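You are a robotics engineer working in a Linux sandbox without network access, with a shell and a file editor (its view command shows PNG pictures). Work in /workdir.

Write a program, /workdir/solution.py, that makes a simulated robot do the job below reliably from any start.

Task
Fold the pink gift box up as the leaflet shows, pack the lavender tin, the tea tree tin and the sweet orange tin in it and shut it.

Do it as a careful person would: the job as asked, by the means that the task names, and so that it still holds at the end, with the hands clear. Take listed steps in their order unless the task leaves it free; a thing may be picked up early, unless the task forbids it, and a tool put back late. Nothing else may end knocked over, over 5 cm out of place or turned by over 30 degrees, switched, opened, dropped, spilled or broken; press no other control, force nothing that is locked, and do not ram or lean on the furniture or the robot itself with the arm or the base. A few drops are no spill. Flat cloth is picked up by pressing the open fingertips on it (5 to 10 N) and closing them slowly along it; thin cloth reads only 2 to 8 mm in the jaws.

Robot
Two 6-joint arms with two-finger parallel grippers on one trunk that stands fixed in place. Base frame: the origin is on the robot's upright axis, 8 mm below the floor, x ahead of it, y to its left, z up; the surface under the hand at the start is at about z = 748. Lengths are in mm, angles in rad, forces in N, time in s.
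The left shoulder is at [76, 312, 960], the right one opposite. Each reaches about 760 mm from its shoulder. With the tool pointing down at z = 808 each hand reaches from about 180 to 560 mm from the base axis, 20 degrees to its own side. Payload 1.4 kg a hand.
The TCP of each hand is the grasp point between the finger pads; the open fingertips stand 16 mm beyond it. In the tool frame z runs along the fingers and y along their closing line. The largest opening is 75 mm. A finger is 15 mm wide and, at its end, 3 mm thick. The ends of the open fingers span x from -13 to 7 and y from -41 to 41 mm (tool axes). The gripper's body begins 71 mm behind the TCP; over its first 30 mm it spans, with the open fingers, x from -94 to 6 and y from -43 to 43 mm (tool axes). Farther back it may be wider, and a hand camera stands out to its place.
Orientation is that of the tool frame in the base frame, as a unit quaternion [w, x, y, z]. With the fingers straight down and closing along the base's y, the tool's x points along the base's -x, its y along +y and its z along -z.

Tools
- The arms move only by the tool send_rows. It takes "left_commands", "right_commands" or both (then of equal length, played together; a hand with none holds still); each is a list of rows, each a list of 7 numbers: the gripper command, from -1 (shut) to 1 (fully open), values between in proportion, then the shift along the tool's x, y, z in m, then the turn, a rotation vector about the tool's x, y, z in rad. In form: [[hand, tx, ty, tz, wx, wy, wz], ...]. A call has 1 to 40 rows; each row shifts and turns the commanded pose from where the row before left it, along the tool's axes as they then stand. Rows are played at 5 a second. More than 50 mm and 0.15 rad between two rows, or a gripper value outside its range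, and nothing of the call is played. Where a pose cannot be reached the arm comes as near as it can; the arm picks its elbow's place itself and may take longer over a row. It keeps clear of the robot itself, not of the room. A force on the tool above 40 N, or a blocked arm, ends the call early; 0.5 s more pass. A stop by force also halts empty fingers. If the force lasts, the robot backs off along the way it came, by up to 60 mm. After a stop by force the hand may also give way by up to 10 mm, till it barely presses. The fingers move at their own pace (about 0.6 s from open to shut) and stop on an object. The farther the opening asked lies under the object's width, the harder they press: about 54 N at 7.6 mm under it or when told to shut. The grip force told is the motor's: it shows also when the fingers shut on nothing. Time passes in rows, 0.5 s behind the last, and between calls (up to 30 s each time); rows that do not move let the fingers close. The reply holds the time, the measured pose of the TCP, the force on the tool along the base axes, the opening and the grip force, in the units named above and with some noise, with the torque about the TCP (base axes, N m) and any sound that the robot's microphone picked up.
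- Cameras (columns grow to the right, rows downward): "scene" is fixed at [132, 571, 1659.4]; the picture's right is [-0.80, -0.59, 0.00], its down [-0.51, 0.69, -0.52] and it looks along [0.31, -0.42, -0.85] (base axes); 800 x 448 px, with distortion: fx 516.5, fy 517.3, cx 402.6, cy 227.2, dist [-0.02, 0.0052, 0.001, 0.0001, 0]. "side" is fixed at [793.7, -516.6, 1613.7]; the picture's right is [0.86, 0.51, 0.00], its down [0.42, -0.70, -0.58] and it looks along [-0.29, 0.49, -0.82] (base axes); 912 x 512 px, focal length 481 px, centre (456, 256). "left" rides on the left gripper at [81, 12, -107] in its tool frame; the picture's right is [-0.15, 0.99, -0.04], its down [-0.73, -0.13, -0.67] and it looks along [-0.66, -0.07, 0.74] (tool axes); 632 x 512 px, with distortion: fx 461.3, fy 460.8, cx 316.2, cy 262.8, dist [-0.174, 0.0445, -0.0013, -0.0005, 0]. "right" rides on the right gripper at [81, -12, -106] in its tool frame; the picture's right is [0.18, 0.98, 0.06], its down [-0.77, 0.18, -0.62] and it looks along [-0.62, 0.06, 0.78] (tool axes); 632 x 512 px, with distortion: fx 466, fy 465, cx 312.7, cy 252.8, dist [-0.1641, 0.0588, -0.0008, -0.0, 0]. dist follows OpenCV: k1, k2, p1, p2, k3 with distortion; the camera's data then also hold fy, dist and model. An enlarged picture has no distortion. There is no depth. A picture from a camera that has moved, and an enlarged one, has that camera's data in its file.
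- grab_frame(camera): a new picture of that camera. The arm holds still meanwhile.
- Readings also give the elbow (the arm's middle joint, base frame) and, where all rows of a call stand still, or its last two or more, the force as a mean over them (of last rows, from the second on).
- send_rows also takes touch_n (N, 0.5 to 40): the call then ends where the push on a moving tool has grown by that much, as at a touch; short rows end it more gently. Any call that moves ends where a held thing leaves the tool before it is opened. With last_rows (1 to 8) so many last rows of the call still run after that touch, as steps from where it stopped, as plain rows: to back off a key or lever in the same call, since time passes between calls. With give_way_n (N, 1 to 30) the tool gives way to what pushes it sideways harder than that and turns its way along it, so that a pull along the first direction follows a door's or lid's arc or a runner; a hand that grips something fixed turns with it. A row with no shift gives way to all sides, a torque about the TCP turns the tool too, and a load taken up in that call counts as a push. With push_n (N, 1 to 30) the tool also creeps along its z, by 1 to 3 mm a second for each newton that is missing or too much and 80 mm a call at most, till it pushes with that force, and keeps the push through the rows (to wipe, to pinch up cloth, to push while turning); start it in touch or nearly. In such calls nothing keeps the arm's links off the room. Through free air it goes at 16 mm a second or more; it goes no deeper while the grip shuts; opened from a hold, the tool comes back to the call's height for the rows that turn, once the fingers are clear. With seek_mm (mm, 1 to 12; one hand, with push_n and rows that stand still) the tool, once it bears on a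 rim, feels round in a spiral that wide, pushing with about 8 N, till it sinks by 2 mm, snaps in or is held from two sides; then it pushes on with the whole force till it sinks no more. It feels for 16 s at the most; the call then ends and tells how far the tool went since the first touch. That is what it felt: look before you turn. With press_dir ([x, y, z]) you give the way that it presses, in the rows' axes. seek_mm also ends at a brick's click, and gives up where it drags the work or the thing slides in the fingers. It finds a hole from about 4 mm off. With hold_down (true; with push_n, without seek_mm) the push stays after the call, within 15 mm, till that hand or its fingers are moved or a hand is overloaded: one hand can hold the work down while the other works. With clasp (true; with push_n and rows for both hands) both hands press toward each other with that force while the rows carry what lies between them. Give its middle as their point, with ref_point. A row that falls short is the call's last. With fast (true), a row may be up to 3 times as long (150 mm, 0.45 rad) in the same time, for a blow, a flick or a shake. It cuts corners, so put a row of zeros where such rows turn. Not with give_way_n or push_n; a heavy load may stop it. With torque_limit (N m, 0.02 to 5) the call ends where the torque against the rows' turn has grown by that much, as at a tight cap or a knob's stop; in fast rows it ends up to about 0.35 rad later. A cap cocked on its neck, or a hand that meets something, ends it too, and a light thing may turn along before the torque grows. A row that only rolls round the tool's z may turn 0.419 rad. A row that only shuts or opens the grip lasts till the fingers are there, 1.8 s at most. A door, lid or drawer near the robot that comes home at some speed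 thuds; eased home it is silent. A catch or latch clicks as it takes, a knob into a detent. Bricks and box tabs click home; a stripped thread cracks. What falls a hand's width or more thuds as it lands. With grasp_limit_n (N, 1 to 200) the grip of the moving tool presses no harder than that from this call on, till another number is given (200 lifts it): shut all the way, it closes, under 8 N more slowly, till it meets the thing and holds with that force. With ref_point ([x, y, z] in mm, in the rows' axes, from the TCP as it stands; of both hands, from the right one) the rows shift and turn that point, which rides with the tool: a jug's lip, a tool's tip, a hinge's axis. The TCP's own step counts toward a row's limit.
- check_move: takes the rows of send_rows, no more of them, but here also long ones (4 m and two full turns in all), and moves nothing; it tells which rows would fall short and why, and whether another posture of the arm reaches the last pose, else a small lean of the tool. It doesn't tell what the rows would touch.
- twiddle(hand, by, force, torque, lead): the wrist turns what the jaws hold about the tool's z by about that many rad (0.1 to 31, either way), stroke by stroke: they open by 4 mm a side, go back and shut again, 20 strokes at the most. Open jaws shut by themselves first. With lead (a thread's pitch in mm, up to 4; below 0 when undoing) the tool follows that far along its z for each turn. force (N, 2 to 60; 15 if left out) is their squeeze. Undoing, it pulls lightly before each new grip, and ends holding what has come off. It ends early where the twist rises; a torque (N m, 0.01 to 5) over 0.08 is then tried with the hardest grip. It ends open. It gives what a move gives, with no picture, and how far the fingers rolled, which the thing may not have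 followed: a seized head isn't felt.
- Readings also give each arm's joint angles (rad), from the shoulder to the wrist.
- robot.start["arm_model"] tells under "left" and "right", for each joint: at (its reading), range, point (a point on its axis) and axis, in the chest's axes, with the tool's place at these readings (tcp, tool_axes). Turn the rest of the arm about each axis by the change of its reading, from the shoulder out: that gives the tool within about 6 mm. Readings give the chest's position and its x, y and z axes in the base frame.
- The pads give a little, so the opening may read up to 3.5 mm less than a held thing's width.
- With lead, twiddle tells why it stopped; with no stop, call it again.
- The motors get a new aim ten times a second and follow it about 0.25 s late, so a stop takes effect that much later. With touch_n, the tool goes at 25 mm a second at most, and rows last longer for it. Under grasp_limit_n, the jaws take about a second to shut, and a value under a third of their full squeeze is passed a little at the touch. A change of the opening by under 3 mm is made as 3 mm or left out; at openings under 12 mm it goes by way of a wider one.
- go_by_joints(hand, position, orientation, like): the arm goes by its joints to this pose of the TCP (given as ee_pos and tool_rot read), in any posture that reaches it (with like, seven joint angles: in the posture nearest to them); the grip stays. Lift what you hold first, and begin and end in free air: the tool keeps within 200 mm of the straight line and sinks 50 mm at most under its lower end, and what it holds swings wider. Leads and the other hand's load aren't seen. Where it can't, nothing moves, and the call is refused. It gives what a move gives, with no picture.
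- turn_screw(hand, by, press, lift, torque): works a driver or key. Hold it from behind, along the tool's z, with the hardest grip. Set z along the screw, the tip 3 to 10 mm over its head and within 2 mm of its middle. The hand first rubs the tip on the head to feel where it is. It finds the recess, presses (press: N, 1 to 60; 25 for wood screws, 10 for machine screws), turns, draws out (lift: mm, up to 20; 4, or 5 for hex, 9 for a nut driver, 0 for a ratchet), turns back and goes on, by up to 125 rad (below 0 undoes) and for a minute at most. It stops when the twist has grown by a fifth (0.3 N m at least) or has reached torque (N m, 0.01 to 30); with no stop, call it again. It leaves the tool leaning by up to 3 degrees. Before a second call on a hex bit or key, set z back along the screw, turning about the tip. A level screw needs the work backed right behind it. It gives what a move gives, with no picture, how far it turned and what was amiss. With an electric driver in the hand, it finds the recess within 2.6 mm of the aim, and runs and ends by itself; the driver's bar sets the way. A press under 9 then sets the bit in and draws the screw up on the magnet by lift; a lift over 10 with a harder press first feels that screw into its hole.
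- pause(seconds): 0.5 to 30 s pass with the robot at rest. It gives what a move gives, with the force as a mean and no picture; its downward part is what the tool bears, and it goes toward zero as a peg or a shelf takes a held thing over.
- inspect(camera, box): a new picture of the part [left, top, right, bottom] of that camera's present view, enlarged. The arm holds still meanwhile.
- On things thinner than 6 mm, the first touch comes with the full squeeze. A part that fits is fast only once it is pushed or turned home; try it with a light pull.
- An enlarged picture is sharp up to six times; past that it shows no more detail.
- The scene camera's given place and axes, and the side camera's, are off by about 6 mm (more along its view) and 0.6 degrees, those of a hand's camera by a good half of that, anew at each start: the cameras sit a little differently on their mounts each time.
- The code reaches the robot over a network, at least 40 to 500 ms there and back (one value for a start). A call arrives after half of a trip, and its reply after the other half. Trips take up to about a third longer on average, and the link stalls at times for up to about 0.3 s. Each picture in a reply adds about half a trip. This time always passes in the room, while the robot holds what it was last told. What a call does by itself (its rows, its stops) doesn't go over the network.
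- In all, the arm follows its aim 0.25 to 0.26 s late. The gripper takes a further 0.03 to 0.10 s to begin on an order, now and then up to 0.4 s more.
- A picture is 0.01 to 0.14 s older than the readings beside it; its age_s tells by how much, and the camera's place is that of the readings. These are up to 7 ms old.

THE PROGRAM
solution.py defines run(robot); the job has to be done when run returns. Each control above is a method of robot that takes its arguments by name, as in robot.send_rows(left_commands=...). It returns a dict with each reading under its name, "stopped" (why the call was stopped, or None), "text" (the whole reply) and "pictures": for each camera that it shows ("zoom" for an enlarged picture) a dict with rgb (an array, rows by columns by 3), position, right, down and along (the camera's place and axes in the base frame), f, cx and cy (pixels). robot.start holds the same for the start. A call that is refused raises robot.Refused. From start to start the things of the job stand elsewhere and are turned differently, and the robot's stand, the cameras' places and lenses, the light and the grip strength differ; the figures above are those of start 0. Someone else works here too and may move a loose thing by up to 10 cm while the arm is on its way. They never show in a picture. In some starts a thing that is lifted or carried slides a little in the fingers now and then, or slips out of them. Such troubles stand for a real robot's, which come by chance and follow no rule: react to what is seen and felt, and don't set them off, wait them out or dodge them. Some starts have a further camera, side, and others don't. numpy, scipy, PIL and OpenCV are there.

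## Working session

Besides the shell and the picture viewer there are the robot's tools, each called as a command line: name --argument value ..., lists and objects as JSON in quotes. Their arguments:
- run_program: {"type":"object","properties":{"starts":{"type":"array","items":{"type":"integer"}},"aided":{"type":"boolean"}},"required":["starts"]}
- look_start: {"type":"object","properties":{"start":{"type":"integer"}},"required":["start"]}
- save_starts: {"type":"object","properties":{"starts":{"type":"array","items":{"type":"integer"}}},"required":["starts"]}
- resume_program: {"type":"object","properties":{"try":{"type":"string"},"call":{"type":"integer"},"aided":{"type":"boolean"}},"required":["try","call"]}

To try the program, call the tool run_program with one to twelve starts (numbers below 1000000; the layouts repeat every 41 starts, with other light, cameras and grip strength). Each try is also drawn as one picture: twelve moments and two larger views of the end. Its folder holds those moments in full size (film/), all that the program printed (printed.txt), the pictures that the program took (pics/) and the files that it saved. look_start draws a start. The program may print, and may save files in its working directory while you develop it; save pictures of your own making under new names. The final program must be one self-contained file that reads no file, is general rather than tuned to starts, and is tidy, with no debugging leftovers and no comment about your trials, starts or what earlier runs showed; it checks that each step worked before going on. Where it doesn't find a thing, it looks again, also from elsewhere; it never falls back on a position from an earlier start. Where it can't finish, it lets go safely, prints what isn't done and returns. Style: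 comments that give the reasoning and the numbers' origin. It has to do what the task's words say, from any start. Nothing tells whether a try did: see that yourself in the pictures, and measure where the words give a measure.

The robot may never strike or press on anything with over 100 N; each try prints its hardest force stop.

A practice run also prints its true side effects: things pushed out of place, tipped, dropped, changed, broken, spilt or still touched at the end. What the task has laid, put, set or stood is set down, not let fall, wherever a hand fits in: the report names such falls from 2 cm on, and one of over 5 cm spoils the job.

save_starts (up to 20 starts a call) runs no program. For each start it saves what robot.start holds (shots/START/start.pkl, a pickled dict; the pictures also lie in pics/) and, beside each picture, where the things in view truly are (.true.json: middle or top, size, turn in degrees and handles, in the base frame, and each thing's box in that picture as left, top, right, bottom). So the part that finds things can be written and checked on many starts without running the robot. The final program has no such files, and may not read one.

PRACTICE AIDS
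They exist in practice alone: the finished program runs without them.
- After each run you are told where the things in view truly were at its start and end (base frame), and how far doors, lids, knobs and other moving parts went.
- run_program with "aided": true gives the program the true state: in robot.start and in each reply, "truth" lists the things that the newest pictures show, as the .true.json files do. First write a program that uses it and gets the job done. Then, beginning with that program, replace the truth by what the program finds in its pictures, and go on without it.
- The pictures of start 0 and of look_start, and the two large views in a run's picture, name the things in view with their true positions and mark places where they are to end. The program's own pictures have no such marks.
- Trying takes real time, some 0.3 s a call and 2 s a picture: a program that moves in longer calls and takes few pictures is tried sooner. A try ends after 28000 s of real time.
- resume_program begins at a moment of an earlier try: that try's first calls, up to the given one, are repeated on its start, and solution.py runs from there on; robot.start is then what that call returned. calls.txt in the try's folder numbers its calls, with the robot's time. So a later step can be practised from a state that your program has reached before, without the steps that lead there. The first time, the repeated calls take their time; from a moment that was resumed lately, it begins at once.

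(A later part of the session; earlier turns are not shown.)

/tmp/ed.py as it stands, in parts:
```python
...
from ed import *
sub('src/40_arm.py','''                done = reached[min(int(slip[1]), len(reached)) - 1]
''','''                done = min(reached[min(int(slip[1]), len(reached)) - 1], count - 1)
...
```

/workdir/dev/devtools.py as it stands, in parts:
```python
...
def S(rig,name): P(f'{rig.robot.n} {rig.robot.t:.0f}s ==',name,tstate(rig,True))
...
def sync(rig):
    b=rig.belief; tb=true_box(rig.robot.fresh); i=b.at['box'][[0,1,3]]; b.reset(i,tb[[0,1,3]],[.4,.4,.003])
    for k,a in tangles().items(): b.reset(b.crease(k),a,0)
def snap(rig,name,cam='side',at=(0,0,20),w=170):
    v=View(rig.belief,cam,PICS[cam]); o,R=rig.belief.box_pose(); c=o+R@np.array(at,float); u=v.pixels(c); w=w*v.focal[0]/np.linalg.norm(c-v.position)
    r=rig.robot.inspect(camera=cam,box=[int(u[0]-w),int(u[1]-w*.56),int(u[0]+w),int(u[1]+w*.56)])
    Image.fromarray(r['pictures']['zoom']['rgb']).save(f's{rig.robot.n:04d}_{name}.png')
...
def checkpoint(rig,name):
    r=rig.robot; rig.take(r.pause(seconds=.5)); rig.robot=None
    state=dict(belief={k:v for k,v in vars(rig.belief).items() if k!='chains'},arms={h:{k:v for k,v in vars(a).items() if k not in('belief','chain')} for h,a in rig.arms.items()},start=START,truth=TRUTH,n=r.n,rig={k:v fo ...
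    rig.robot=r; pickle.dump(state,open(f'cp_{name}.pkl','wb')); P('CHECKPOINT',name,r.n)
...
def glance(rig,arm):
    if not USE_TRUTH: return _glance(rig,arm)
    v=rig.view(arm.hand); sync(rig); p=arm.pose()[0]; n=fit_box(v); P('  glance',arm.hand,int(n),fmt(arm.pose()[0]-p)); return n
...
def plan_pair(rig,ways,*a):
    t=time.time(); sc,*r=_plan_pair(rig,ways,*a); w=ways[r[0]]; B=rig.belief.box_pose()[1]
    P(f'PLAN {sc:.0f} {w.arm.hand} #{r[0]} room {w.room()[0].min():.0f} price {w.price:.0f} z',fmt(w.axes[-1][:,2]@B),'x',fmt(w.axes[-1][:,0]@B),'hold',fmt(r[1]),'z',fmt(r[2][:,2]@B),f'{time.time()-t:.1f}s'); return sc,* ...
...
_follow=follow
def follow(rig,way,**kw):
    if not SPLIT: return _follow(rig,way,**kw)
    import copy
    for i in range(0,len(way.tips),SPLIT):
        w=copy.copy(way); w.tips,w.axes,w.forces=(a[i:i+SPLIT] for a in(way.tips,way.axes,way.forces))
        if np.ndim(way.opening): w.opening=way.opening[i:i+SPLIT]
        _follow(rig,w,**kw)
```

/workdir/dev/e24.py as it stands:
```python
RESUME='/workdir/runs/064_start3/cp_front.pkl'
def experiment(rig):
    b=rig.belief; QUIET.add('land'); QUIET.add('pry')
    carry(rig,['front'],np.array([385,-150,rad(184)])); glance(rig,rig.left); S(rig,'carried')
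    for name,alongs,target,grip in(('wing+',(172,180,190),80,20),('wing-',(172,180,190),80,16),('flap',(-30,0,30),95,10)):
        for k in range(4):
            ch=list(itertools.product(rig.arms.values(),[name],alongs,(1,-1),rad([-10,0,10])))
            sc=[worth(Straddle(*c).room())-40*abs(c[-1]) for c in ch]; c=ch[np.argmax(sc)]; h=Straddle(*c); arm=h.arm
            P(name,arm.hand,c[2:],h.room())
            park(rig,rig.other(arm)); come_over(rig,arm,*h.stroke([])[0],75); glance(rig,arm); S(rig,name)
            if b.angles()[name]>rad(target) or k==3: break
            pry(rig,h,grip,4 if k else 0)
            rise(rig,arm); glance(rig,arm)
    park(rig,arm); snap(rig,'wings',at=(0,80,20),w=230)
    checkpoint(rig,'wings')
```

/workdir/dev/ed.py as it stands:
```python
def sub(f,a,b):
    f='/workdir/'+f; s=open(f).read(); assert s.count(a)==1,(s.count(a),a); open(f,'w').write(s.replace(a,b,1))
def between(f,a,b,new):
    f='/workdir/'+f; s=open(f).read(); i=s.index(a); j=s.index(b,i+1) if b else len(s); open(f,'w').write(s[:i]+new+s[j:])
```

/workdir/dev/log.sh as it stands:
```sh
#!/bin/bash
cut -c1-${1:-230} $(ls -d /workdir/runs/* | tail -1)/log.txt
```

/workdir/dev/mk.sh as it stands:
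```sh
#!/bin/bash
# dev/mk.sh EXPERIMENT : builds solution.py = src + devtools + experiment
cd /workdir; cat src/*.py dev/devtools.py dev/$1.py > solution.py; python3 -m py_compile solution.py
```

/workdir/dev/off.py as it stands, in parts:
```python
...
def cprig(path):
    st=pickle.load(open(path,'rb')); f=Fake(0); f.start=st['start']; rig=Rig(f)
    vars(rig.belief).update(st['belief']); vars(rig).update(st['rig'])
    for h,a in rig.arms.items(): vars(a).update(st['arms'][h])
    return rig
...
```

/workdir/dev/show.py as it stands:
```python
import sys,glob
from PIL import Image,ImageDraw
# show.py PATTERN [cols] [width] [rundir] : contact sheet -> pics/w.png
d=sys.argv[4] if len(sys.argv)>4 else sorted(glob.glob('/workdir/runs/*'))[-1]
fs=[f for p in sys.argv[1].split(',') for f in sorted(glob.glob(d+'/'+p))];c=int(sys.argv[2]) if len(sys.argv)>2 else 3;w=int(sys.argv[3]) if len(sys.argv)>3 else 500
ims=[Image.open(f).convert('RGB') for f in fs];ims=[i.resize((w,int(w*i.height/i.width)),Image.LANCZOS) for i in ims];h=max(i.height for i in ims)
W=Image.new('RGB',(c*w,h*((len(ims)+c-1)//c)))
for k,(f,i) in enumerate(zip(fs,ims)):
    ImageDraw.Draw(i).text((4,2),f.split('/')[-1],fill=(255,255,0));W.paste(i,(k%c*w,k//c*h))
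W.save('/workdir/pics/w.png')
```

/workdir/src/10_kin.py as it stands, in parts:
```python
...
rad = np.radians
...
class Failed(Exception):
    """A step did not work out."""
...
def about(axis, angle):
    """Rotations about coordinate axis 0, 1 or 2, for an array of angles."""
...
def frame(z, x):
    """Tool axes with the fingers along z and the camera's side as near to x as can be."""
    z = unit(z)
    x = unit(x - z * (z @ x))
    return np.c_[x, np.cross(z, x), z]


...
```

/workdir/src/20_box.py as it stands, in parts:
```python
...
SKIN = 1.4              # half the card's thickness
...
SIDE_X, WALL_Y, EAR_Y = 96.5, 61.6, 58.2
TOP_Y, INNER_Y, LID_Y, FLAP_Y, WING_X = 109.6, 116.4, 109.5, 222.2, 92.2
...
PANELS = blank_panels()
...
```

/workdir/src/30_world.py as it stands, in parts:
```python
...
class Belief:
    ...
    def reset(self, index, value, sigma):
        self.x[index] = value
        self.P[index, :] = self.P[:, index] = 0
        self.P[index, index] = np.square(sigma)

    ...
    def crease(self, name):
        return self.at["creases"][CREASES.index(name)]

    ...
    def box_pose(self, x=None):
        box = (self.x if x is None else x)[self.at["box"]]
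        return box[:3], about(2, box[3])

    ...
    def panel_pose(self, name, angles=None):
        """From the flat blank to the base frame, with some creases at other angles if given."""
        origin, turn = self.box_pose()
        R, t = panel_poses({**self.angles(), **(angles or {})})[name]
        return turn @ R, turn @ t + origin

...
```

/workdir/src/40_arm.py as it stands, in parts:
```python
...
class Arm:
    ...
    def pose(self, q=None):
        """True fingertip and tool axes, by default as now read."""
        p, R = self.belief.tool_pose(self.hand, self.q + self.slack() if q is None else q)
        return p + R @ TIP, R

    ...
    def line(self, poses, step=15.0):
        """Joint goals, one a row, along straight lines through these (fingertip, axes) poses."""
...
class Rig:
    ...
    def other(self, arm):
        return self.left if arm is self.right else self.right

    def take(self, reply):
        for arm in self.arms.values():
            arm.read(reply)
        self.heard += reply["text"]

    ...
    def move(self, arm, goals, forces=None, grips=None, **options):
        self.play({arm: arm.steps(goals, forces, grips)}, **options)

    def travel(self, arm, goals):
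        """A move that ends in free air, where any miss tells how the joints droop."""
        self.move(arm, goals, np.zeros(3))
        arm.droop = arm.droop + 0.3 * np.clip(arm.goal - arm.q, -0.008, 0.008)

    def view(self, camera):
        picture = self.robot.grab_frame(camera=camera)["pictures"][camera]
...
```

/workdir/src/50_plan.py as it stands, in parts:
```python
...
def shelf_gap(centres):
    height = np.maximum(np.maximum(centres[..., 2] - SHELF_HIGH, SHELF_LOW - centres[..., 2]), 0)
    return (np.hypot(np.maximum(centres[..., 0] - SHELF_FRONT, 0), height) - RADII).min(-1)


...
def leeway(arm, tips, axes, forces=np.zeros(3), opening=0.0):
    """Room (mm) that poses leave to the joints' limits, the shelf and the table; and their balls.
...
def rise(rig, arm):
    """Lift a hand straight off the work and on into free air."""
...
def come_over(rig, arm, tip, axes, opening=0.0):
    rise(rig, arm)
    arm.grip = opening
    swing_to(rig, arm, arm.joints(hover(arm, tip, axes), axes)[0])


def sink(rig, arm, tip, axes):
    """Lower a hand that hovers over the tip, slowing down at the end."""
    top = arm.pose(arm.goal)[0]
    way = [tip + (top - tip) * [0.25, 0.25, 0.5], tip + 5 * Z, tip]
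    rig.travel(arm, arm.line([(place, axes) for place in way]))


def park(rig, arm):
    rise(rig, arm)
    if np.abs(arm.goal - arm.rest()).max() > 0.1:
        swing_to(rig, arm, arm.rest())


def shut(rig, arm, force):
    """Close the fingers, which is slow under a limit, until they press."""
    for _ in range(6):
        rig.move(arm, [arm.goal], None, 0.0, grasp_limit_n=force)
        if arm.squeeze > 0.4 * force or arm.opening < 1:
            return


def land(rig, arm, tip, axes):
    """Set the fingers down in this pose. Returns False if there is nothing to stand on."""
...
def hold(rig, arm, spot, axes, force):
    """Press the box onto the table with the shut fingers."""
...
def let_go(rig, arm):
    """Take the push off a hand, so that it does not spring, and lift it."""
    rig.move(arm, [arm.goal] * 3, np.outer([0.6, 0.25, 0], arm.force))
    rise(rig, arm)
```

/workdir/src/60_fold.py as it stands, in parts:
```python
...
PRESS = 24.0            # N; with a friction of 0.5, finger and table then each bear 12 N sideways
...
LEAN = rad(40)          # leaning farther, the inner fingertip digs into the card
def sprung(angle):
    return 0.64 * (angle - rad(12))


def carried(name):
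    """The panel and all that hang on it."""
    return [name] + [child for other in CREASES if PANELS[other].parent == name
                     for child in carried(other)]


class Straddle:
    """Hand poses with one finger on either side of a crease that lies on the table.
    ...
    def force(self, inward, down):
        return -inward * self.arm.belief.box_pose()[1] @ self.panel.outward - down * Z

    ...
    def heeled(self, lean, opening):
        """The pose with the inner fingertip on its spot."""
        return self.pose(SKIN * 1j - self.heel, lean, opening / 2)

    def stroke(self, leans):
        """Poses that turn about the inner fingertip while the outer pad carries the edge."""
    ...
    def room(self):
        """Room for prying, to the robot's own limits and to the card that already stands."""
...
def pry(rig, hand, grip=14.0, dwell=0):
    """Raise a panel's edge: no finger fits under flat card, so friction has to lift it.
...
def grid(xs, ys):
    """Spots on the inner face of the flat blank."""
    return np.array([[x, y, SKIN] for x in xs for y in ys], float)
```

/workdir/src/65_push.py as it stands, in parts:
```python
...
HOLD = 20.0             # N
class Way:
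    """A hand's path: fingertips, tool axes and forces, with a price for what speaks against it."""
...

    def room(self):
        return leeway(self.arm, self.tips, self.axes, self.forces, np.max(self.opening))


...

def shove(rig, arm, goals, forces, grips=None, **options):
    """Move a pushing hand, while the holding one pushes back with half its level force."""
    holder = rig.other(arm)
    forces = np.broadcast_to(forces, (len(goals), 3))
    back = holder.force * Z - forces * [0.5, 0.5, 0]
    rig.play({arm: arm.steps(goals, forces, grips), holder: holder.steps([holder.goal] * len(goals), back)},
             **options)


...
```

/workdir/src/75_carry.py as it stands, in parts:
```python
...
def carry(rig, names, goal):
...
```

```bash
cd /workdir && dev/log.sh 170 && python3 dev/show.py 's*.png' 1 800
```

```text
carry right 21.999543076770056
560 swing_to l 142,-546,233 err -0.3,-1.2,2.1 F 0.0,0.0,0.0 box=[367, -168, 751],171,t0 front=90 top=80 inner=99 s+=90 s-=90 fe+=90 fe-=90 be+=88 be-=83
  glance right 54 0.1,0.1,0.1
569 shut r 0.4,-58,27 err 0.4,0.3,-3.0 F 0.0,0.0,0.0 open 9.1 31.2 box=[367, -170, 751],171,t0 inner=100
571 carry r -4.1,-76,31 err -1.7,1.4,-1.4 F 0.0,0.0,0.0 open 9.1 31.0 box=[388, -153, 754],184,t0
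573 carry r -3.8,-76,31 err -1.5,2.0,-1.1 F 0.0,0.0,0.0 open 30.0 0.3 box=[388, -153, 751],184,t0 inner=99
  glance left 0 0.0,0.0,0.0
576 676s == carried box=[388, -153, 751],184,t0 front=90 top=80 inner=99 s+=90 s-=90 fe+=90 fe-=90 be+=88 be-=83
wing+ right (172, -1, np.float64(0.0)) 6.9014206712965915
  glance right 118 -0.2,0.2,0.0
579 681s == wing+ box=[388, -153, 751],184,t0 front=90 top=80 inner=99 s+=90 s-=90 fe+=90 fe-=90 be+=88 be-=83
589 pry r 98,171,0.9 err 0.5,0.2,0.0 F -6.5,-0.0,-24 open 68.0 9.4 box=[387, -153, 751],184,t0
591 pry r 91,172,24 err 6.0,1.1,3.6 F -6.5,-0.0,-22 open 50.5 7.5 box=[388, -153, 751],184,t0 w+=69
593 pry r 106,171,14 err -2.4,-0.6,1.3 F 0.0,0.0,0.0 box=[390, -152, 751],184,t0 w+=33
  glance right 93 0.1,0.1,0.1
wing+ right (172, -1, np.float64(0.0)) 7.007387687000232
  glance right 122 -0.1,0.1,0.1
599 700s == wing+ box=[390, -152, 751],184,t0 front=90 top=80 inner=99 s+=90 s-=90 fe+=90 fe-=90 be+=88 be-=83 w+=33
609 pry r 86,172,1.6 err -4.8,0.2,0.7 F -6.5,0.0,-24 open 57.0 7.7 box=[389, -152, 751],184,t0 w+=55
611 pry r 68,172,13 err 1.9,0.7,2.1 F -6.5,0.0,-22 open 18.2 0.2 box=[388, -152, 751],184,t0 w+=149
612 716s == dwell box=[388, -152, 751],184,t0 front=90 top=80 inner=99 s+=90 s-=90 fe+=90 fe-=90 be+=88 be-=83 w+=149
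614 pry r 96,172,13 err -1.7,-0.6,0.9 F 0.0,0.0,0.0 w+=86
  glance right 115 -0.0,0.1,0.0
wing+ right (172, -1, np.float64(0.0)) 7.076193583360123
  glance right 129 -0.1,0.1,0.0
620 723s == wing+ box=[388, -152, 751],184,t0 front=90 top=80 inner=99 s+=90 s-=90 fe+=90 fe-=90 be+=88 be-=83 w+=86
wing- right (172, 1, np.float64(0.0)) 5.9661030282820775
  glance right 104 -0.0,-0.0,-0.0
623 726s == wing- box=[388, -152, 751],184,t0 front=90 top=80 inner=99 s+=90 s-=90 fe+=90 fe-=90 be+=88 be-=83 w+=86
633 pry r -40,159,12 err 61,-17,-47 F 6.5,0.0,-24 open 49.0 0.3 box=[387, -152, 751],184,t0
635 pry r 25,161,4.7 err 113,-15,-74 F 6.5,0.0,-22 open 16.3 0.0 box=[354, -153, 751],178,t0
   !! 637 ['stopped in row 3 (right hand): the force on the tool passed its limit at 61 N (the readings are from after the stop); the commanded pose is now the measured o
lution.py", line 1426, in experiment
    pry(rig,h,grip,4 if k else 0)
    ~~~^^^^^^^^^^^^^^^^^^^^^^^^^^
  File "solution.py", line 1067, in pry
    rig.move(arm, arm.joints(tips + miss, axes)[0], np.outer([15] + [10] * 6 + [5, 0], -Z), openings)
    ~~~~~~~~^^^^^^^^^^^^^^^^^^^^^^^^^^^^^^^^^^^^^^^^^^^^^^^^^^^^^^^^^^^^^^^^^^^^^^^^^^^^^^^^^^^^^^^^^
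  File "solution.py", line 723, in move
    self.play({arm: arm.steps(goals, forces, grips)}, **options)
    ~~~~~~~~~^^^^^^^^^^^^^^^^^^^^^^^^^^^^^^^^^^^^^^^^^^^^^^^^^^^
  File "solution.py", line 1330, in play
    try: _play(rig,moves,**kw)
         ~~~~~^^^^^^^^^^^^^^^^
  File "solution.py", line 711, in play
    raise Failed(reply["stopped"] or "an arm fell short")
<run_path>.Failed: stopped in row 3 (right hand): the force on the tool passed its limit at 61 N (the readings are from after the stop); the commanded pose is now the mea

637 739s == end box=[354, -153, 751],178,t0 front=90 top=80 inner=99 s+=90 s-=90 fe+=90 fe-=90 be+=88 be-=83 w+=86Traceback (most recent call last):
  File "/workdir/dev/show.py", line 6, in <module>
    ims=[Image.open(f).convert('RGB') for f in fs];ims=[i.resize((w,int(w*i.height/i.width)),Image.LANCZOS) for i in ims];h=max(i.height for i in ims)
                                                                                                                            ~~~^^^^^^^^^^^^^^^^^^^^^^^
ValueError: max() iterable argument is empty
```

```bash
cd /workdir && python3 - <<'E'
import pickle,numpy as np
np.set_printoptions(precision=3,suppress=True,linewidth=200)
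M=pickle.load(open('runs/065_start3/moves.pkl','rb'))
for m in M[-9:]:
    print(m[0],m[1],'goal',m[2],'q',m[3],'F',m[5],'cmd',m[6])
E
tail -14 runs/065_start3/calls.txt | cut -c1-200
```

```text
swing_to right goal [ 0.045 -0.041  2.281  0.875 -0.012 -1.621] q [ 0.045 -0.046  2.282  0.873 -0.019 -1.62 ] F [0. 0. 0.] cmd [ 0.035 -0.052  2.284  0.871 -0.025 -1.636]
swing_to right goal [ 0.054  0.741  1.212  1.231 -0.011 -1.611] q [ 0.048  0.737  1.229  1.218 -0.019 -1.616] F [0. 0. 0.] cmd [ 0.051  0.76   1.197  1.243 -0.018 -1.613]
sink right goal [ 0.056  0.873  1.399  0.912 -0.01  -1.608] q [ 0.065  0.773  1.354  1.033  0.021 -1.595] F [0. 0. 0.] cmd [ 0.055  0.893  1.4    0.911 -0.014 -1.609]
land right goal [ 0.056  0.896  1.409  0.879 -0.01  -1.608] q [ 0.065  0.778  1.372  1.     0.03  -1.587] F [-0.  -0.  -2.5] cmd [ 0.053  0.933  1.419  0.873 -0.028 -1.611]
land right goal [ 0.056  0.896  1.409  0.879 -0.01  -1.608] q [ 0.066  0.782  1.366  1.005  0.029 -1.585] F [-0. -0. -5.] cmd [ 0.053  0.947  1.426  0.87  -0.04  -1.612]
pry right goal [ 0.063  0.779  1.365  1.005  0.031 -1.585] q [ 0.066  0.78   1.367  1.005  0.022 -1.567] F [ -0.  -0. -24.] cmd [ 0.06   0.93   1.436  0.925 -0.105 -1.586]
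pry right goal [ 0.047  0.796  1.327  1.058 -0.008 -1.618] q [ 0.044  0.903  1.385  1.147 -0.101 -1.597] F [ -6.484  -0.454 -24.   ] cmd [ 0.031  0.96   1.408  1.156 -0.132 -1.608]
pry right goal [ 0.039  0.288  2.364 -0.207 -0.026 -1.621] q [ 0.041  0.335  2.428  0.167 -0.086 -1.567] F [ -6.484  -0.454 -22.   ] cmd [ 0.023  0.409  2.494  0.268 -0.09  -1.544]
pry right goal [ 0.071  0.295  2.534 -0.044 -0.027 -1.56 ] q [ 0.071  0.295  2.534 -0.044 -0.027 -1.56 ] F [0. 0. 0.] cmd [ 0.071  0.295  2.534 -0.044 -0.027 -1.56 ]
624 725.9 s check_move
625 728.2 s send_rows
626 728.3 s check_move
627 729.9 s send_rows
628 730.0 s check_move
629 730.8 s send_rows
630 730.8 s check_move
631 732.0 s send_rows
632 732.0 s check_move
633 733.7 s send_rows
634 733.7 s check_move
635 737.5 s send_rows
636 737.5 s check_move
637 738.6 s send_rows
```

```bash
cd /workdir && ls runs/065_start3/film runs/065_start3/pics | tr '\n' ' '; python3 dev/show.py 'film/*' 4 400
```

```text
runs/065_start3/film: 00_613s.png 01_613s.png 02_657s.png 03_657s.png 04_657s.png 05_693s.png 06_693s.png 07_730s.png 08_730s.png 09_730s.png 10_739s.png 11_739s.png  runs/065_start3/pics: 618_right.json 618_right.png 631_left.json 631_left.png 634_right.json 634_right.png 652_right.json 652_right.png 655_right.json 655_right.png 673_right.json 673_right.png 676_right.json 676_right.png 679_right.json 679_right.png 
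```

View /workdir/pics/w.png

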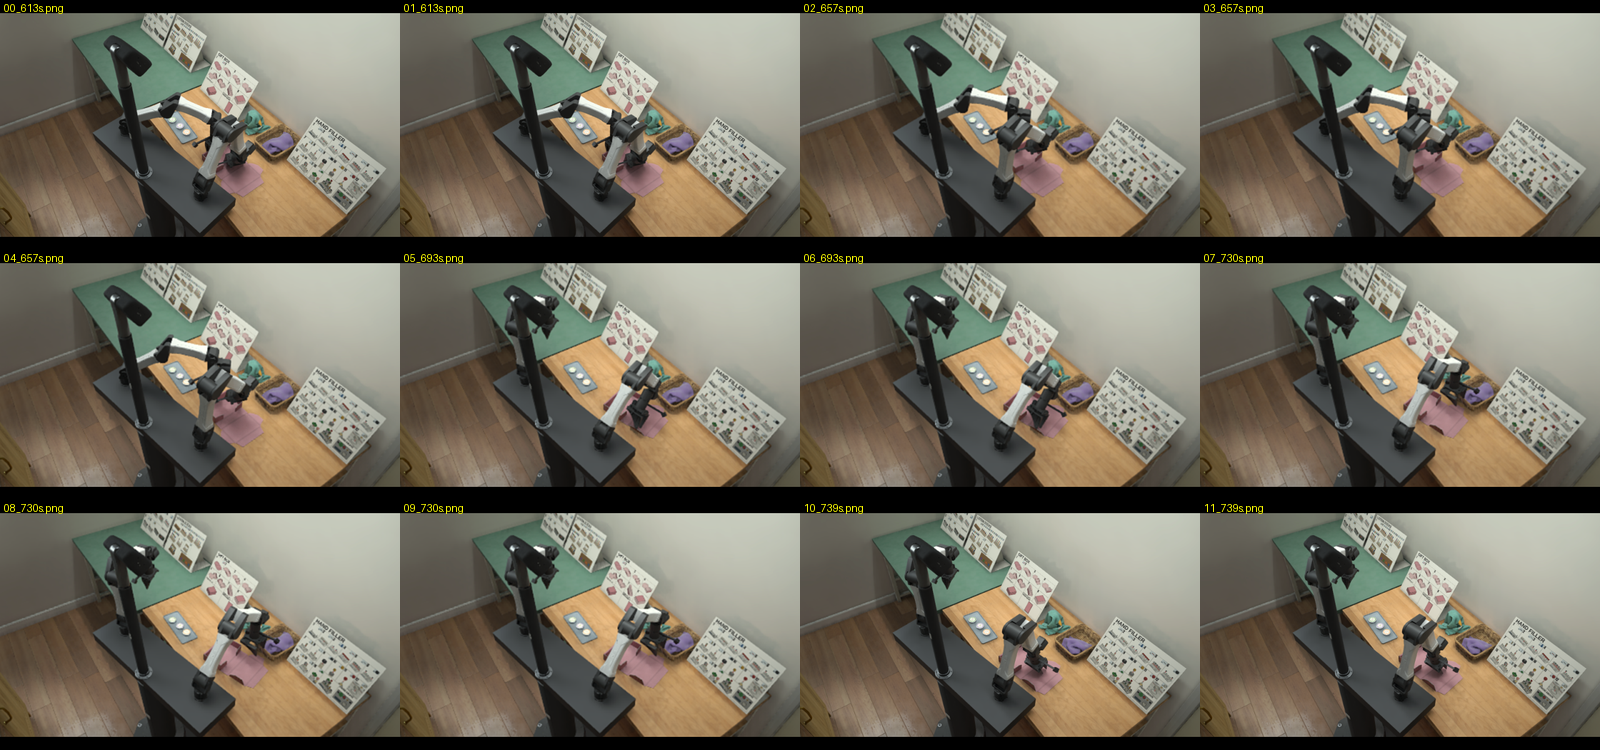

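```bash
cd /workdir
python3 - <<'E'
import sys; sys.path.insert(0,'dev')
from ed import *
sub('src/40_arm.py','''        self.move(arm, goals, np.zeros(3))
        arm.droop''','''        self.move(arm, goals, np.zeros(3))
        if np.linalg.norm(arm.pose()[0] - arm.pose(arm.goal)[0]) > 14:
            raise Failed(f"the {arm.hand} hand has met something")
        arm.droop''')
sub('dev/e24.py','''        for k in range(4):
''','''        if name=='wing-': carry(rig,['front'],np.array([370,-130,rad(176)])); glance(rig,rig.right)
        for k in range(4):
''')
E
python3 - <<'E'
import sys; sys.path.insert(0,'/workdir/dev')
from off import *
rig=cprig('/workdir/runs/064_start3/cp_front.pkl'); b=rig.belief
b.x[b.at['box'][[0,1,3]]]=388,-152,rad(184)
for name in('wing+','wing-'):
  for along in(172,190):
    for roll in(1,-1):
        h=Straddle(rig.right,name,along,roll)
        tips, axes = map(np.array, zip(*h.stroke([LEAN / 2, LEAN]) + [h.heeled(LEAN, 15)]))
        r,c=leeway(h.arm,tips,axes,-PRESS*Z,75)
        print(name,along,roll,r,shelf_gap(c).min(-1),h.room())
E
dev/mk.sh e24
```

```text
wing+ 172 1 [37.15 41.54 20.26  6.79] [ 43.15 105.98 147.27 154.17] 6.788223217507493
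wing+ 172 -1 [23.16 41.6  20.45  6.98] [ 29.16 100.39 141.84 157.71] 6.983589215621578
wing+ 190 1 [39.25 41.57 20.25  6.78] [ 45.25 107.11 148.36 151.88] 6.777780655899619
wing+ 190 -1 [23.06 41.57 20.39  6.92] [ 29.06 101.55 142.96 158.39] 6.92314073535897
wing- 172 1 [49.3  42.13 19.68  6.08] [161.51 138.55  75.95  66.25] 6.0770670143294865
wing- 172 -1 [49.26 42.01 19.57  5.99] [157.16 150.33  93.21  84.32] 5.987227571353628
wing- 190 1 [49.28 42.08 19.63  6.03] [161.31 138.93  76.06  66.16] 6.030021325177813
wing- 190 -1 [49.28 42.02 19.58  6.01] [154.91 153.    97.42  88.52] 6.010327406667443
```

resume_program --try "064_start3" --call 558 --aided true

```text
start 3: the program ran to its end; ended at 834 s after 170 calls; force stops 0; side effects: none; picture: runs/066_start3/film.png
truly, at the start (base frame, mm): pink gift box middle [377.0, -166.0, 751.0], turned 171.0 degrees; lavender tin middle [368.0, 188.0, 763.0], turned 4.0 degrees; pink gift box inside top [376.0, -168.0, 752.0], turned 171.0 degrees; tea tree tin middle [371.0, 263.0, 763.0], turned -170.0 degrees; sweet orange tin middle [359.0, 119.0, 763.0], turned 153.0 degrees; tin tray middle [370.0, 193.0, 755.0], turned -16.0 degrees; pink gift box right side middle [258.0, -147.0, 751.0], turned to 0.0 degrees (shut 90.0, open 0.0); pink gift box right front ear middle [272.0, -61.0, 751.0], turned to -0.0 degrees (shut 90.0, open 0.0); pink gift box front wall middle [390.0, -81.0, 751.0], turned to -0.0 degrees (shut 90.0, open 0.0); pink gift box wall top middle [395.0, -54.0, 751.0], turned to -0.0 degrees (shut 90.0, open 0.0); pink gift box inner wall middle [399.0, -28.0, 751.0], turned to -0.0 degrees (shut 90.0, open 0.0); pink gift box right back ear middle [244.0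, -231.0, 751.0], turned to 0.0 degrees (shut 90.0, open 0.0); pink gift box back wall middle [363.0, -251.0, 751.0], turned to -0.0 degrees (shut 90.0, open 0.0); pink gift box left side middle [496.0, -185.0, 751.0], turned to 0.0 degrees (shut 90.0, open 0.0); pink gift box left front ear middle [510.0, -99.0, 751.0], turned to -0.0 degrees (shut 90.0, open 0.0); pink gift box right lid wing middle [241.0, -315.0, 751.0], turned to 0.0 degrees (shut 90.0, open 0.0)
truly, at the end (base frame, mm): pink gift box middle [363.0, -122.0, 751.0], turned 173.0 degrees; lavender tin middle [368.0, 188.0, 763.0], turned 4.0 degrees; pink gift box inside top [363.0, -123.0, 753.0], turned 173.0 degrees; tea tree tin middle [371.0, 263.0, 763.0], turned -170.0 degrees; sweet orange tin middle [359.0, 119.0, 763.0], turned 153.0 degrees; pink gift box lid flap middle [337.0, -341.0, 771.0], turned to 95.2 degrees (shut 90.0, open 0.0); pink gift box right lid wing middle [250.0, -278.0, 769.0], turned to 85.0 degrees (shut 90.0, open 0.0); pink gift box lid middle [343.0, -287.0, 751.0], turned to 0.0 degrees (shut 90.0, open 0.0); pink gift box left lid wing middle [435.0, -300.0, 769.0], turned to 88.7 degrees (shut 90.0, open 0.0); pink gift box back wall middle [353.0, -207.0, 751.0], turned to -0.0 degrees (shut 90.0, open 0.0); pink gift box right back ear middle [287.0, -172.0, 775.0], turned to 87.4 degrees (shut 90.0, open 0.0); pink gift box left back ear middle [425.0, -191.0, 775.0], turned to 83.0 degrees (shut 90.0, open 0.0); tin tray middle [370.0, 193.0, 755.0], turned -16.0 degrees; pink gift box right side middle [267.0, -110.0, 775.0], turned to 90.2 degrees (shut 90.0, open 0.0); pink gift box left side middle [459.0, -133.0, 775.0], turned to 90.1 degrees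 (shut 90.0, open 0.0); pink gift box wall top middle [370.0, -63.0, 800.0], turned to 79.2 degrees (shut 90.0, open 0.0)
truly, parts that move: pink gift box right side turns from 90 (shut) to 0 (open) degrees: 0 at the start, 0 to 90.2 on the way, 90.2 at the end; pink gift box right front ear turns from 90 (shut) to 0 (open) degrees: -0 at the start, -0 to 89.6 on the way, 89.6 at the end; pink gift box front wall turns from 90 (shut) to 0 (open) degrees: -0 at the start, -0 to 89.6 on the way, 89.5 at the end; pink gift box wall top turns from 90 (shut) to 0 (open) degrees: -0 at the start, -0 to 80.5 on the way, 79.2 at the end; pink gift box inner wall turns from 90 (shut) to 0 (open) degrees: -0 at the start, -0 to 100.7 on the way, 99.8 at the end; pink gift box right back ear turns from 90 (shut) to 0 (open) degrees: 0 at the start, 0 to 87.8 on the way, 87.4 at the end; pink gift box back wall turns from 90 (shut) to 0 (open) degrees: -0 at the start, -0.4 to -0 on the way, -0 at the end; pink gift box left side turns from 90 (shut) to 0 (open) degrees: 0 at the start, 0 to 90.1 on the way, 90.1 at the end
```

```bash
cd /workdir && dev/log.sh 170 | tail -n +27 | sed 's/front=90 top=80 inner=99 s+=90 s-=90 fe+=90 fe-=90//' | grep -v glance; python3 dev/show.py 's*.png' 1 800
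```

```text
carry right 21.999543076770056
627 shut r -0.5,-59,27 err -0.5,-0.2,-2.7 F 0.0,0.0,0.0 open 9.9 5.6 box=[387, -154, 751],184,t0
629 shut r -0.5,-58,27 err -0.6,-0.0,-2.6 F 0.0,0.0,0.0 open 9.1 27.4 inner=101
631 carry r 5.8,-81,30 err -0.2,0.6,-2.2 F 0.0,0.0,0.0 open 9.1 27.8 box=[371, -132, 754],176,t0
633 carry r 5.7,-81,30 err -0.3,0.5,-2.2 F 0.0,0.0,0.0 open 30.0 0.2 box=[370, -132, 751],176,t0 top=79 inner=100
wing- right (172, 1, np.float64(0.0)) 6.0239341057772435
639 742s == wing- box=[370, -132, 751],176,t0 front=90 top=79 inner=100 s+=90 s-=90 fe+=90 fe-=90 be+=88 be-=83 w+=85
649 pry r -98,172,2.0 err 0.5,0.1,0.6 F 6.5,-0.0,-24 open 68.0 9.6 box=[371, -132, 751],176,t0
651 pry r -84,172,17 err 1.0,0.0,-4.2 F 6.5,-0.0,-22 open 43.3 8.0 box=[363, -127, 751],173,t0 w-=53
653 pry r -104,172,7.8 err 0.6,0.1,-0.2 F 0.0,0.0,0.0 box=[362, -126, 751],173,t0 w-=30
wing- right (172, 1, np.float64(0.0)) 6.10320888659885
659 762s == wing- box=[362, -126, 751],173,t0 front=90 top=79 inner=100 s+=90 s-=90 fe+=90 fe-=90 be+=88 be-=83 w+=85 w-=30
667 pry r -95,170,2.3 err -0.4,-0.5,1.2 F 0.0,0.0,-24 box=[361, -126, 751],173,t0
669 pry r -91,171,1.9 err 1.0,-0.1,0.7 F 6.5,0.0,-24 open 67.6 11.0 box=[362, -126, 751],173,t0 w-=31
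671 pry r -63,171,6.6 err 4.8,0.4,-4.3 F 6.5,0.0,-22 open 14.8 0.1 w-=155
672 778s == dwell box=[362, -126, 751],173,t0 front=90 top=79 inner=100 s+=90 s-=90 fe+=90 fe-=90 be+=88 be-=83 w+=85 w-=155
674 pry r -93,169,7.9 err 0.9,-1.2,0.9 F 0.0,0.0,0.0 w-=89
wing- right (172, 1, np.float64(0.0)) 6.124091414613758
680 785s == wing- box=[362, -126, 751],173,t0 front=90 top=79 inner=100 s+=90 s-=90 fe+=90 fe-=90 be+=88 be-=83 w+=85 w-=89
flap right (30, 1, np.float64(0.0)) 6.215319177020433
683 790s == flap box=[362, -126, 751],173,t0 front=90 top=79 inner=100 s+=90 s-=90 fe+=90 fe-=90 be+=88 be-=83 w+=85 w-=89
693 pry r 30,228,1.7 err -0.3,0.8,0.5 F -0.0,-6.5,-24 open 69.5 9.0 box=[362, -127, 751],173,t0
695 pry r 32,217,22 err 1.7,3.6,1.6 F -0.0,-6.5,-22 open 50.2 7.8 box=[363, -124, 751],173,t0 flap=69 be+=87
697 pry r 32,233,11 err -0.2,-1.9,-0.2 F 0.0,0.0,0.0 box=[363, -121, 751],173,t0 flap=33
flap right (30, 1, np.float64(0.0)) 6.36295044753615
703 808s == flap box=[363, -121, 751],173,t0 front=90 top=79 inner=100 flap=33 s+=90 s-=90 fe+=90 fe-=90 be+=87 be-=83 w+=85 w-=89
713 pry r 29,219,1.7 err -0.0,-2.4,0.7 F 0.0,-6.5,-24 open 63.1 8.5 flap=44
715 pry r 30,193,8.4 err 1.7,-3.7,-2.6 F 0.0,-6.5,-22 open 10.3 0.0 box=[363, -122, 751],173,t0 flap=164
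716 824s == dwell box=[363, -122, 751],173,t0 front=90 top=79 inner=100 flap=164 s+=90 s-=90 fe+=90 fe-=90 be+=87 be-=83 w+=85 w-=89
718 pry r 31,224,12 err 0.5,-1.3,1.1 F 0.0,0.0,0.0 flap=95
flap right (30, 1, np.float64(0.0)) 6.395154023855866
724 831s == flap box=[363, -122, 751],173,t0 front=90 top=79 inner=100 flap=95 s+=90 s-=90 fe+=90 fe-=90 be+=87 be-=83 w+=85 w-=89
CHECKPOINT wings 728
728 834s == end box=[363, -122, 751],173,t0 front=90 top=79 inner=100 flap=95 s+=90 s-=90 fe+=90 fe-=90 be+=87 be-=83 w+=85 w-=89
```

```bash
cd /workdir
cat > src/80_lid.py <<'E'


def lift_way(arm, along, roll, pitch, backs):
    """The way of a hand that pinches the flap and so raises the lid and the back wall."""
    panel = PANELS["flap"]
    spot = panel.pivot + 24 * panel.outward + along * X
    axes = about(2, pitch) @ frame(-panel.outward, roll * X)
    poses = [arm.belief.panel_pose("flap", dict(back=back, lid=min(0.6 * back, rad(10)))) for back in backs]
    return Way(arm, [(R @ spot + t, R @ axes) for R, t in poses], np.outer(np.minimum(6 * backs, 1.5), Z),
               10 * abs(pitch), 30.0)


def lift_back(rig):
    belief = rig.belief
    backs = np.linspace(belief.angles()["back"], rad(40), 16)
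    choices = list(itertools.product(rig.arms.values(), (-30, 0, 30), (1, -1), rad([-30, -15, 0, 15, 30])))
    ways = [lift_way(*choice, backs[::3]) for choice in choices]
    spots = grid((-55, -28, 0, 28, 55), (-15, 0, 15))
    score, number, spot, axes = plan_pair(rig, ways, spots, 0.02 * np.abs(spots[:, 0]) - 0.1 * spots[:, 1],
                                          belief.card())
    arm = ways[number].arm
    park(rig, arm)
    hold(rig, rig.other(arm), spot, axes, 16)
    come_over(rig, arm, ways[number].tips[0], ways[number].axes[0], 30.0)
    glance(rig, arm)
    way = lift_way(*choices[number], np.r_[backs, [backs[-1]] * 12, np.linspace(backs[-1], sprung(backs[-1]), 8)])
    sink(rig, arm, way.tips[0], way.axes[0])
    shut(rig, arm, 20)
    follow(rig, way)
    rig.move(arm, [arm.goal], np.zeros(3), 30.0)
    belief.reset(belief.crease("back"), sprung(backs[-1]), rad(5))
    park(rig, arm)
    let_go(rig, rig.other(arm))


def lid_way(arm, along, roll, pitch, lean):
    """The way of a hand that pushes the back wall upright and the lid over and down."""
    hand, angles = Straddle(arm, "back", along, roll, pitch), arm.belief.angles()
    wall, lid, reach, steps = LID_Y - WALL_Y, FLAP_Y - LID_Y, 18, []

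    def add(back, bend, force, short=0.0):
        """The lid's front edge lies on the finger's back, and later its face on the fingertip."""
        out = np.exp(1j * (back + bend))
        edge = wall * np.exp(1j * back) + (lid - 1j * SKIN) * out
        slope = max(back + bend, np.pi / 2 + lean + 0.17)
        tip = edge - reach * np.exp(1j * slope) + 3.1 * np.exp(1j * lean) * (slope < 2.6)
        push = force * (1j - np.interp(back + bend, [0.3, 1.2, 2.5, 3.1], [1.0, 0.3, 0.3, 0.1])) * out
        steps.append((hand.pose(tip + short, lean), hand.force(-push.real, -push.imag)))

    for short in (12, 4, 0):
        add(angles["back"], angles["lid"], 0.0, short)
    for back in np.linspace(angles["back"], np.pi / 2, 18):
        add(back, max(angles["lid"], rad(10)), 2.0)
    for bend in np.linspace(max(angles["lid"], rad(10)), rad(55), 10):
        add(np.pi / 2, bend, 2.9)
    for bend in np.linspace(rad(55), rad(90), 14):
        add(rad(88), bend, 2.9)
    return Way(arm, *zip(*steps), 15 * abs(pitch) + 0.03 * abs(along))


def close_lid(rig):
    belief = rig.belief
    choices = list(itertools.product(rig.arms.values(), (-30, 0, 30), (1, -1), rad([-30, -15, 0, 15, 30]),
                                     rad([-35, -20])))
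    ways = [lid_way(*choice)[:-14] for choice in choices]
    card = np.concatenate([belief.card(carried("lid"), dict(back=np.pi / 2, lid=rad(a))) for a in (0, 20, 40, 60)])
    spots = grid((-50, -25, 0, 25, 50), [4.5 - WALL_Y]) + (TOP_Y - WALL_Y + 1) * Z
    score, number, spot, axes = plan_pair(rig, ways, spots, 0.05 * np.abs(spots[:, 0]), card)
    arm = ways[number].arm
    holder = rig.other(arm)
    park(rig, arm)
    hold(rig, holder, spot, axes, HOLD)
    come_over(rig, arm, ways[number].tips[0], ways[number].axes[0])
    glance(rig, arm)
    way = lid_way(*choices[number])
    sink(rig, arm, way.tips[0], way.axes[0])
    follow(rig, way[:-14], counter=2.0)
    snap(rig, 'half', at=(0, 0, 60))  # DEV
    rig.move(holder, [holder.goal] * 3, np.outer([0.6, 0.25, 0], holder.force))
    tip, axes = holder.pose(holder.goal)
    rig.travel(holder, holder.line([(tip + 6 * Z, axes), (tip + 25 * Z - 60 * belief.box_pose()[1] @ Y, axes)]))
    park(rig, holder)
    follow(rig, way[-14:], counter=0.0)
    return arm
E
python3 - <<'E'
import sys; sys.path.insert(0,'dev')
from ed import *
sub('src/65_push.py','''    def room(self):
''','''    def __getitem__(self, part):
        return Way(self.arm, zip(self.tips[part], self.axes[part]), self.forces[part], self.price,
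                   self.opening[part] if np.ndim(self.opening) else self.opening)

    def room(self):
''')
sub('src/65_push.py','''grips=None, **options):
    """Move a pushing hand, while the holding one pushes back with half its level force."""''','''grips=None, counter=0.5, **options):
    """Move a pushing hand, while the holding one counters that share of its level force."""''')
sub('src/65_push.py','[0.5, 0.5, 0]','[counter, counter, 0]')
between('dev/devtools.py','    import copy\n',None,'''    for i in range(0,len(way.tips),SPLIT): _follow(rig,way[i:i+SPLIT],**kw)
''')
E
cat > dev/e25.py <<'E'
RESUME='/workdir/runs/066_start3/cp_wings.pkl'
def experiment(rig):
    global SPLIT
    b=rig.belief; arm=rig.right
    h=Straddle(arm,'flap',30,1); come_over(rig,arm,*h.stroke([])[0],75); glance(rig,arm); pry(rig,h,0,5); rise(rig,arm); glance(rig,arm)
    SPLIT=8
    lift_back(rig); glance(rig,rig.left); sync(rig); S(rig,'lifted'); checkpoint(rig,'lifted')
    SPLIT=4
    arm=close_lid(rig)
    for f in (5,9,14,20): rig.move(arm,[arm.goal]*2,-f*Z)
    snap(rig,'pressed'); checkpoint(rig,'pressed'); rig.take(rig.robot.pause(seconds=5))
    let_go(rig,arm); park(rig,arm); snap(rig,'end'); rig.take(rig.robot.pause(seconds=20)); snap(rig,'end')
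E
dev/mk.sh e25
```

```text
(no output)
```

resume_program --try "066_start3" --call 728 --aided true

```text
start 3: the program ran to its end; ended at 979 s after 134 calls; force stops 0; side effects: none; picture: runs/067_start3/film.png
truly, at the start (base frame, mm): pink gift box middle [377.0, -166.0, 751.0], turned 171.0 degrees; lavender tin middle [368.0, 188.0, 763.0], turned 4.0 degrees; pink gift box inside top [376.0, -168.0, 752.0], turned 171.0 degrees; tea tree tin middle [371.0, 263.0, 763.0], turned -170.0 degrees; sweet orange tin middle [359.0, 119.0, 763.0], turned 153.0 degrees; tin tray middle [370.0, 193.0, 755.0], turned -16.0 degrees; pink gift box right side middle [258.0, -147.0, 751.0], turned to 0.0 degrees (shut 90.0, open 0.0); pink gift box right front ear middle [272.0, -61.0, 751.0], turned to -0.0 degrees (shut 90.0, open 0.0); pink gift box front wall middle [390.0, -81.0, 751.0], turned to -0.0 degrees (shut 90.0, open 0.0); pink gift box wall top middle [395.0, -54.0, 751.0], turned to -0.0 degrees (shut 90.0, open 0.0); pink gift box inner wall middle [399.0, -28.0, 751.0], turned to -0.0 degrees (shut 90.0, open 0.0); pink gift box right back ear middle [244.0, -231.0, 751.0], turned to 0.0 degrees (shut 90.0, open 0.0); pink gift box back wall middle [363.0, -251.0, 751.0], turned to -0.0 degrees (shut 90.0, open 0.0); pink gift box left side middle [496.0, -185.0, 751.0], turned to 0.0 degrees (shut 90.0, open 0.0); pink gift box left front ear middle [510.0, -99.0, 751.0], turned to -0.0 degrees (shut 90.0, open 0.0); pink gift box right lid wing middle [241.0, -315.0, 751.0], turned to 0.0 degrees (shut 90.0, open 0.0)
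truly, at the end (base frame, mm): pink gift box middle [365.0, -113.0, 751.0], turned 173.0 degrees; lavender tin middle [368.0, 188.0, 763.0], turned 4.0 degrees; pink gift box inside top [365.0, -115.0, 752.0], turned 173.0 degrees; tea tree tin middle [371.0, 263.0, 763.0], turned -170.0 degrees; sweet orange tin middle [359.0, 119.0, 763.0], turned 153.0 degrees; pink gift box lid middle [357.0, -186.0, 843.0], turned to 56.5 degrees (shut 90.0, open 0.0); pink gift box lid flap middle [361.0, -151.0, 886.0], turned to 100.9 degrees (shut 90.0, open 0.0); pink gift box right lid wing middle [266.0, -158.0, 840.0], turned to 85.4 degrees (shut 90.0, open 0.0); pink gift box left lid wing middle [450.0, -179.0, 840.0], turned to 88.6 degrees (shut 90.0, open 0.0); pink gift box back wall middle [356.0, -189.0, 770.0], turned to 52.1 degrees (shut 90.0, open 0.0); pink gift box right back ear middle [289.0, -164.0, 775.0], turned to 88.1 degrees (shut 90.0, open 0.0); tin tray middle [370.0, 193.0, 755.0], turned -16.0 degrees; pink gift box left back ear middle [427.0, -180.0, 775.0], turned to 86.9 degrees (shut 90.0, open 0.0); pink gift box right side middle [269.0, -102.0, 775.0], turned to 90.1 degrees (shut 90.0, open 0.0); pink gift box left side middle [461.0, -124.0, 775.0], turned to 89.7 degrees (shut 90.0, open 0.0); pink gift box wall top middle [372.0, -55.0, 799.0], turned to 85.9 degrees (shut 90.0, open 0.0)
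truly, parts that move: pink gift box right side turns from 90 (shut) to 0 (open) degrees: 0 at the start, 0 to 90.2 on the way, 90.1 at the end; pink gift box right front ear turns from 90 (shut) to 0 (open) degrees: -0 at the start, -0 to 89.6 on the way, 89.6 at the end; pink gift box front wall turns from 90 (shut) to 0 (open) degrees: -0 at the start, -0 to 90.6 on the way, 89.4 at the end; pink gift box wall top turns from 90 (shut) to 0 (open) degrees: -0 at the start, -0 to 85.9 on the way, 85.9 at the end; pink gift box inner wall turns from 90 (shut) to 0 (open) degrees: -0 at the start, -0 to 100.7 on the way, 93.2 at the end; pink gift box right back ear turns from 90 (shut) to 0 (open) degrees: 0 at the start, 0 to 90 on the way, 88.1 at the end; pink gift box back wall turns from 90 (shut) to 0 (open) degrees: -0 at the start, -0.4 to 90.5 on the way, 52.1 at the end; pink gift box left side turns from 90 (shut) to 0 (open) degrees: 0 at the start, 0 to 90.1 on the way, 89.7 at the end
```

```bash
cd /workdir && dev/log.sh 170 | sed 's/s+=90 s-=90 fe+=90 fe-=90//' | grep -v glance; python3 dev/show.py 's*.png' 2 600
```

```text
730 swing_to r 31,221,112 err 0.6,-0.2,-1.8 F 0.0,0.0,0.0 box=[363, -122, 751],173,t0 front=90 top=79 inner=100 flap=95  be+=87 be-=83 w+=85 w-=8
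739 pry r 30,222,1.5 err -0.1,0.6,0.5 F 0.0,0.0,-24 
741 pry r 30,205,2.1 err -0.6,0.1,0.6 F -0.0,-6.5,-24 open 47.5 0.1 box=[363, -119, 751],173,t0
743 pry r 32,186,7.2 err 1.9,-8.7,-4.1 F -0.0,-6.5,-22 open 6.8 16.1 flap=169
744 853s == dwell box=[363, -119, 751],173,t0 front=90 top=79 inner=100 flap=169  be+=87 be-=83 w+=85 w-=89
746 pry r 32,220,11 err 0.1,-0.7,0.3 F 0.0,0.0,0.0 flap=101
PLAN -186 right #31 room 20 price 3 z -0.3,0.8,-0.5 x 1.0,0.2,-0.1 hold 0.0,15,1.4 z -0.4,0.5,-0.7 0.2s
769 shut r -29,219,21 err 1.3,1.4,-2.6 F 0.0,0.0,0.0 open 4.9 0.1 flap=96
771 shut r -28,217,21 err 1.5,-0.2,-3.0 F 0.0,0.0,0.0 open 2.7 21.5 flap=101
773 follow r -28,191,86 err 2.2,0.0,-1.8 F 0.0,0.0,1.5 open 2.7 22.6 back=18 lid=11 flap=100
775 follow r -27,151,128 err 2.6,0.9,-1.0 F 0.0,0.0,1.5 open 2.7 21.5 back=39 lid=12 s-=89 be-=85
777 follow r -27,151,128 err 2.5,1.0,-1.1 F 0.0,0.0,1.5 open 2.7 21.5 
779 follow r -28,169,113 err 2.3,-1.2,0.6 F 0.0,0.0,1.5 open 2.7 22.4 back=34 lid=7 flap=101 be-=84
781 follow r -29,190,88 err 1.1,-1.9,1.4 F 0.0,0.0,1.5 open 2.7 21.8 back=24 lid=4 flap=102
783 lift_back r -31,190,87 err -0.6,-1.7,1.1 F 0.0,0.0,0.0 open 30.4 0.0 back=14 lid=0 flap=101
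789 let_go l 2.4,16,5.9 err -0.1,-0.4,-0.3 F 0.0,0.0,0.0 box=[364, -119, 751],173,t0
792 898s == lifted box=[364, -119, 751],173,t0 front=90 top=79 inner=100 back=14 flap=101 s+=90 s-=89 fe+=90 fe-=90 be+=87 be-=84 w+=85 w-=89
CHECKPOINT lifted 793
PLAN 27 right #85 room 60 price 0 z 0.0,-0.3,-0.9 x 1.0,-0.0,0.0 hold 0.0,-57,50 z -0.2,0.6,-0.8 0.2s
804 hold l 2.4,-56,52 err 2.5,1.4,-0.8 F 0.0,0.0,-20 top=80 inner=99
806 swing_to r -0.9,231,111 err -0.3,1.2,-2.6 F 0.0,0.0,0.0 top=81 inner=98
811 follow r 0.8,210,41 err 0.8,-1.9,4.2 F -0.0,-2.5,1.1 front=91 top=84 inner=95 back=20 lid=1
813 follow r -0.4,185,85 err -0.4,-2.0,4.1 F 0.0,-2.3,0.6 front=90 back=34 lid=7
815 follow r -0.4,150,117 err -0.4,-0.6,2.5 F -0.0,-2.2,0.3 front=91 back=48 lid=11
817 follow r -0.9,103,137 err -0.9,-1.9,2.1 F -0.0,-2.1,-0.2 front=90 back=67
819 follow r -1.6,57,141 err -1.7,-3.2,-0.0 F 0.0,-1.9,-0.8 top=85 inner=94 back=86 lid=10
821 follow r -1.8,30,134 err -1.8,-3.0,-1.8 F 0.0,-2.4,-1.8 front=91 top=86 inner=93 back=90 lid=20
823 follow r -2.3,3.3,118 err -2.3,-1.4,-2.4 F 0.0,-1.7,-2.5 front=90 lid=40
825 follow r -2.4,-13,99 err -2.4,-0.5,-3.1 F -0.0,-1.0,-2.9 lid=56 w+=88
828 close_lid l 1.2,-56,52 err 1.9,1.4,-0.7 F 0.0,0.0,0.0 
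830 close_lid l -0.9,-117,76 err -0.3,0.7,-1.2 F 0.0,0.0,0.0 front=89 be+=90 be-=90
834 swing_to l 113,-501,235 err -0.3,0.8,3.0 F 0.0,0.0,0.0 box=[364, -118, 751],173,t0 lid=55
836 follow r -2.4,-17,92 err -2.4,1.4,-3.1 F -0.0,-0.8,-2.9 box=[364, -116, 751],173,t0 lid=60
838 follow r -1.7,-24,73 err -1.8,2.2,-5.7 F 0.0,-0.4,-2.9 box=[364, -116, 751],174,t0 lid=74
840 follow r -1.7,-27,56 err -1.8,3.3,-5.1 F -0.0,-0.0,-2.9 lid=86
842 follow r -1.6,-27,47 err -1.7,4.1,-5.1 F -0.0,0.2,-2.9 lid=92
844  r -1.9,-27,45 err -1.9,4.5,-7.1 F 0.0,0.0,-5.0 lid=93 s-=90
846  r -2.1,-27,45 err -2.1,4.6,-7.3 F 0.0,0.0,-9.0 
848  r -2.6,-27,45 err -2.6,4.5,-7.1 F 0.0,0.0,-14 
850  r -2.5,-27,46 err -2.5,4.1,-6.6 F 0.0,0.0,-20 
CHECKPOINT pressed 852
855 let_go r -1.4,-27,45 err -1.4,4.7,-7.8 F 0.0,0.0,0.0 lid=94 flap=104
857 rise r -1.6,-28,112 err -1.6,3.1,-1.8 F 0.0,0.0,0.0 box=[364, -113, 751],173,t0 back=82 lid=63 flap=101
859 swing_to r 23,274,233 err -0.2,-0.6,3.4 F 0.0,0.0,0.0 box=[365, -113, 751],173,t0 back=52 lid=56 be+=88 be-=87 w+=85
862 979s == end box=[365, -113, 751],173,t0 front=89 top=86 inner=93 back=52 lid=56 flap=101  be+=88 be-=87 w+=85 w-=89
```

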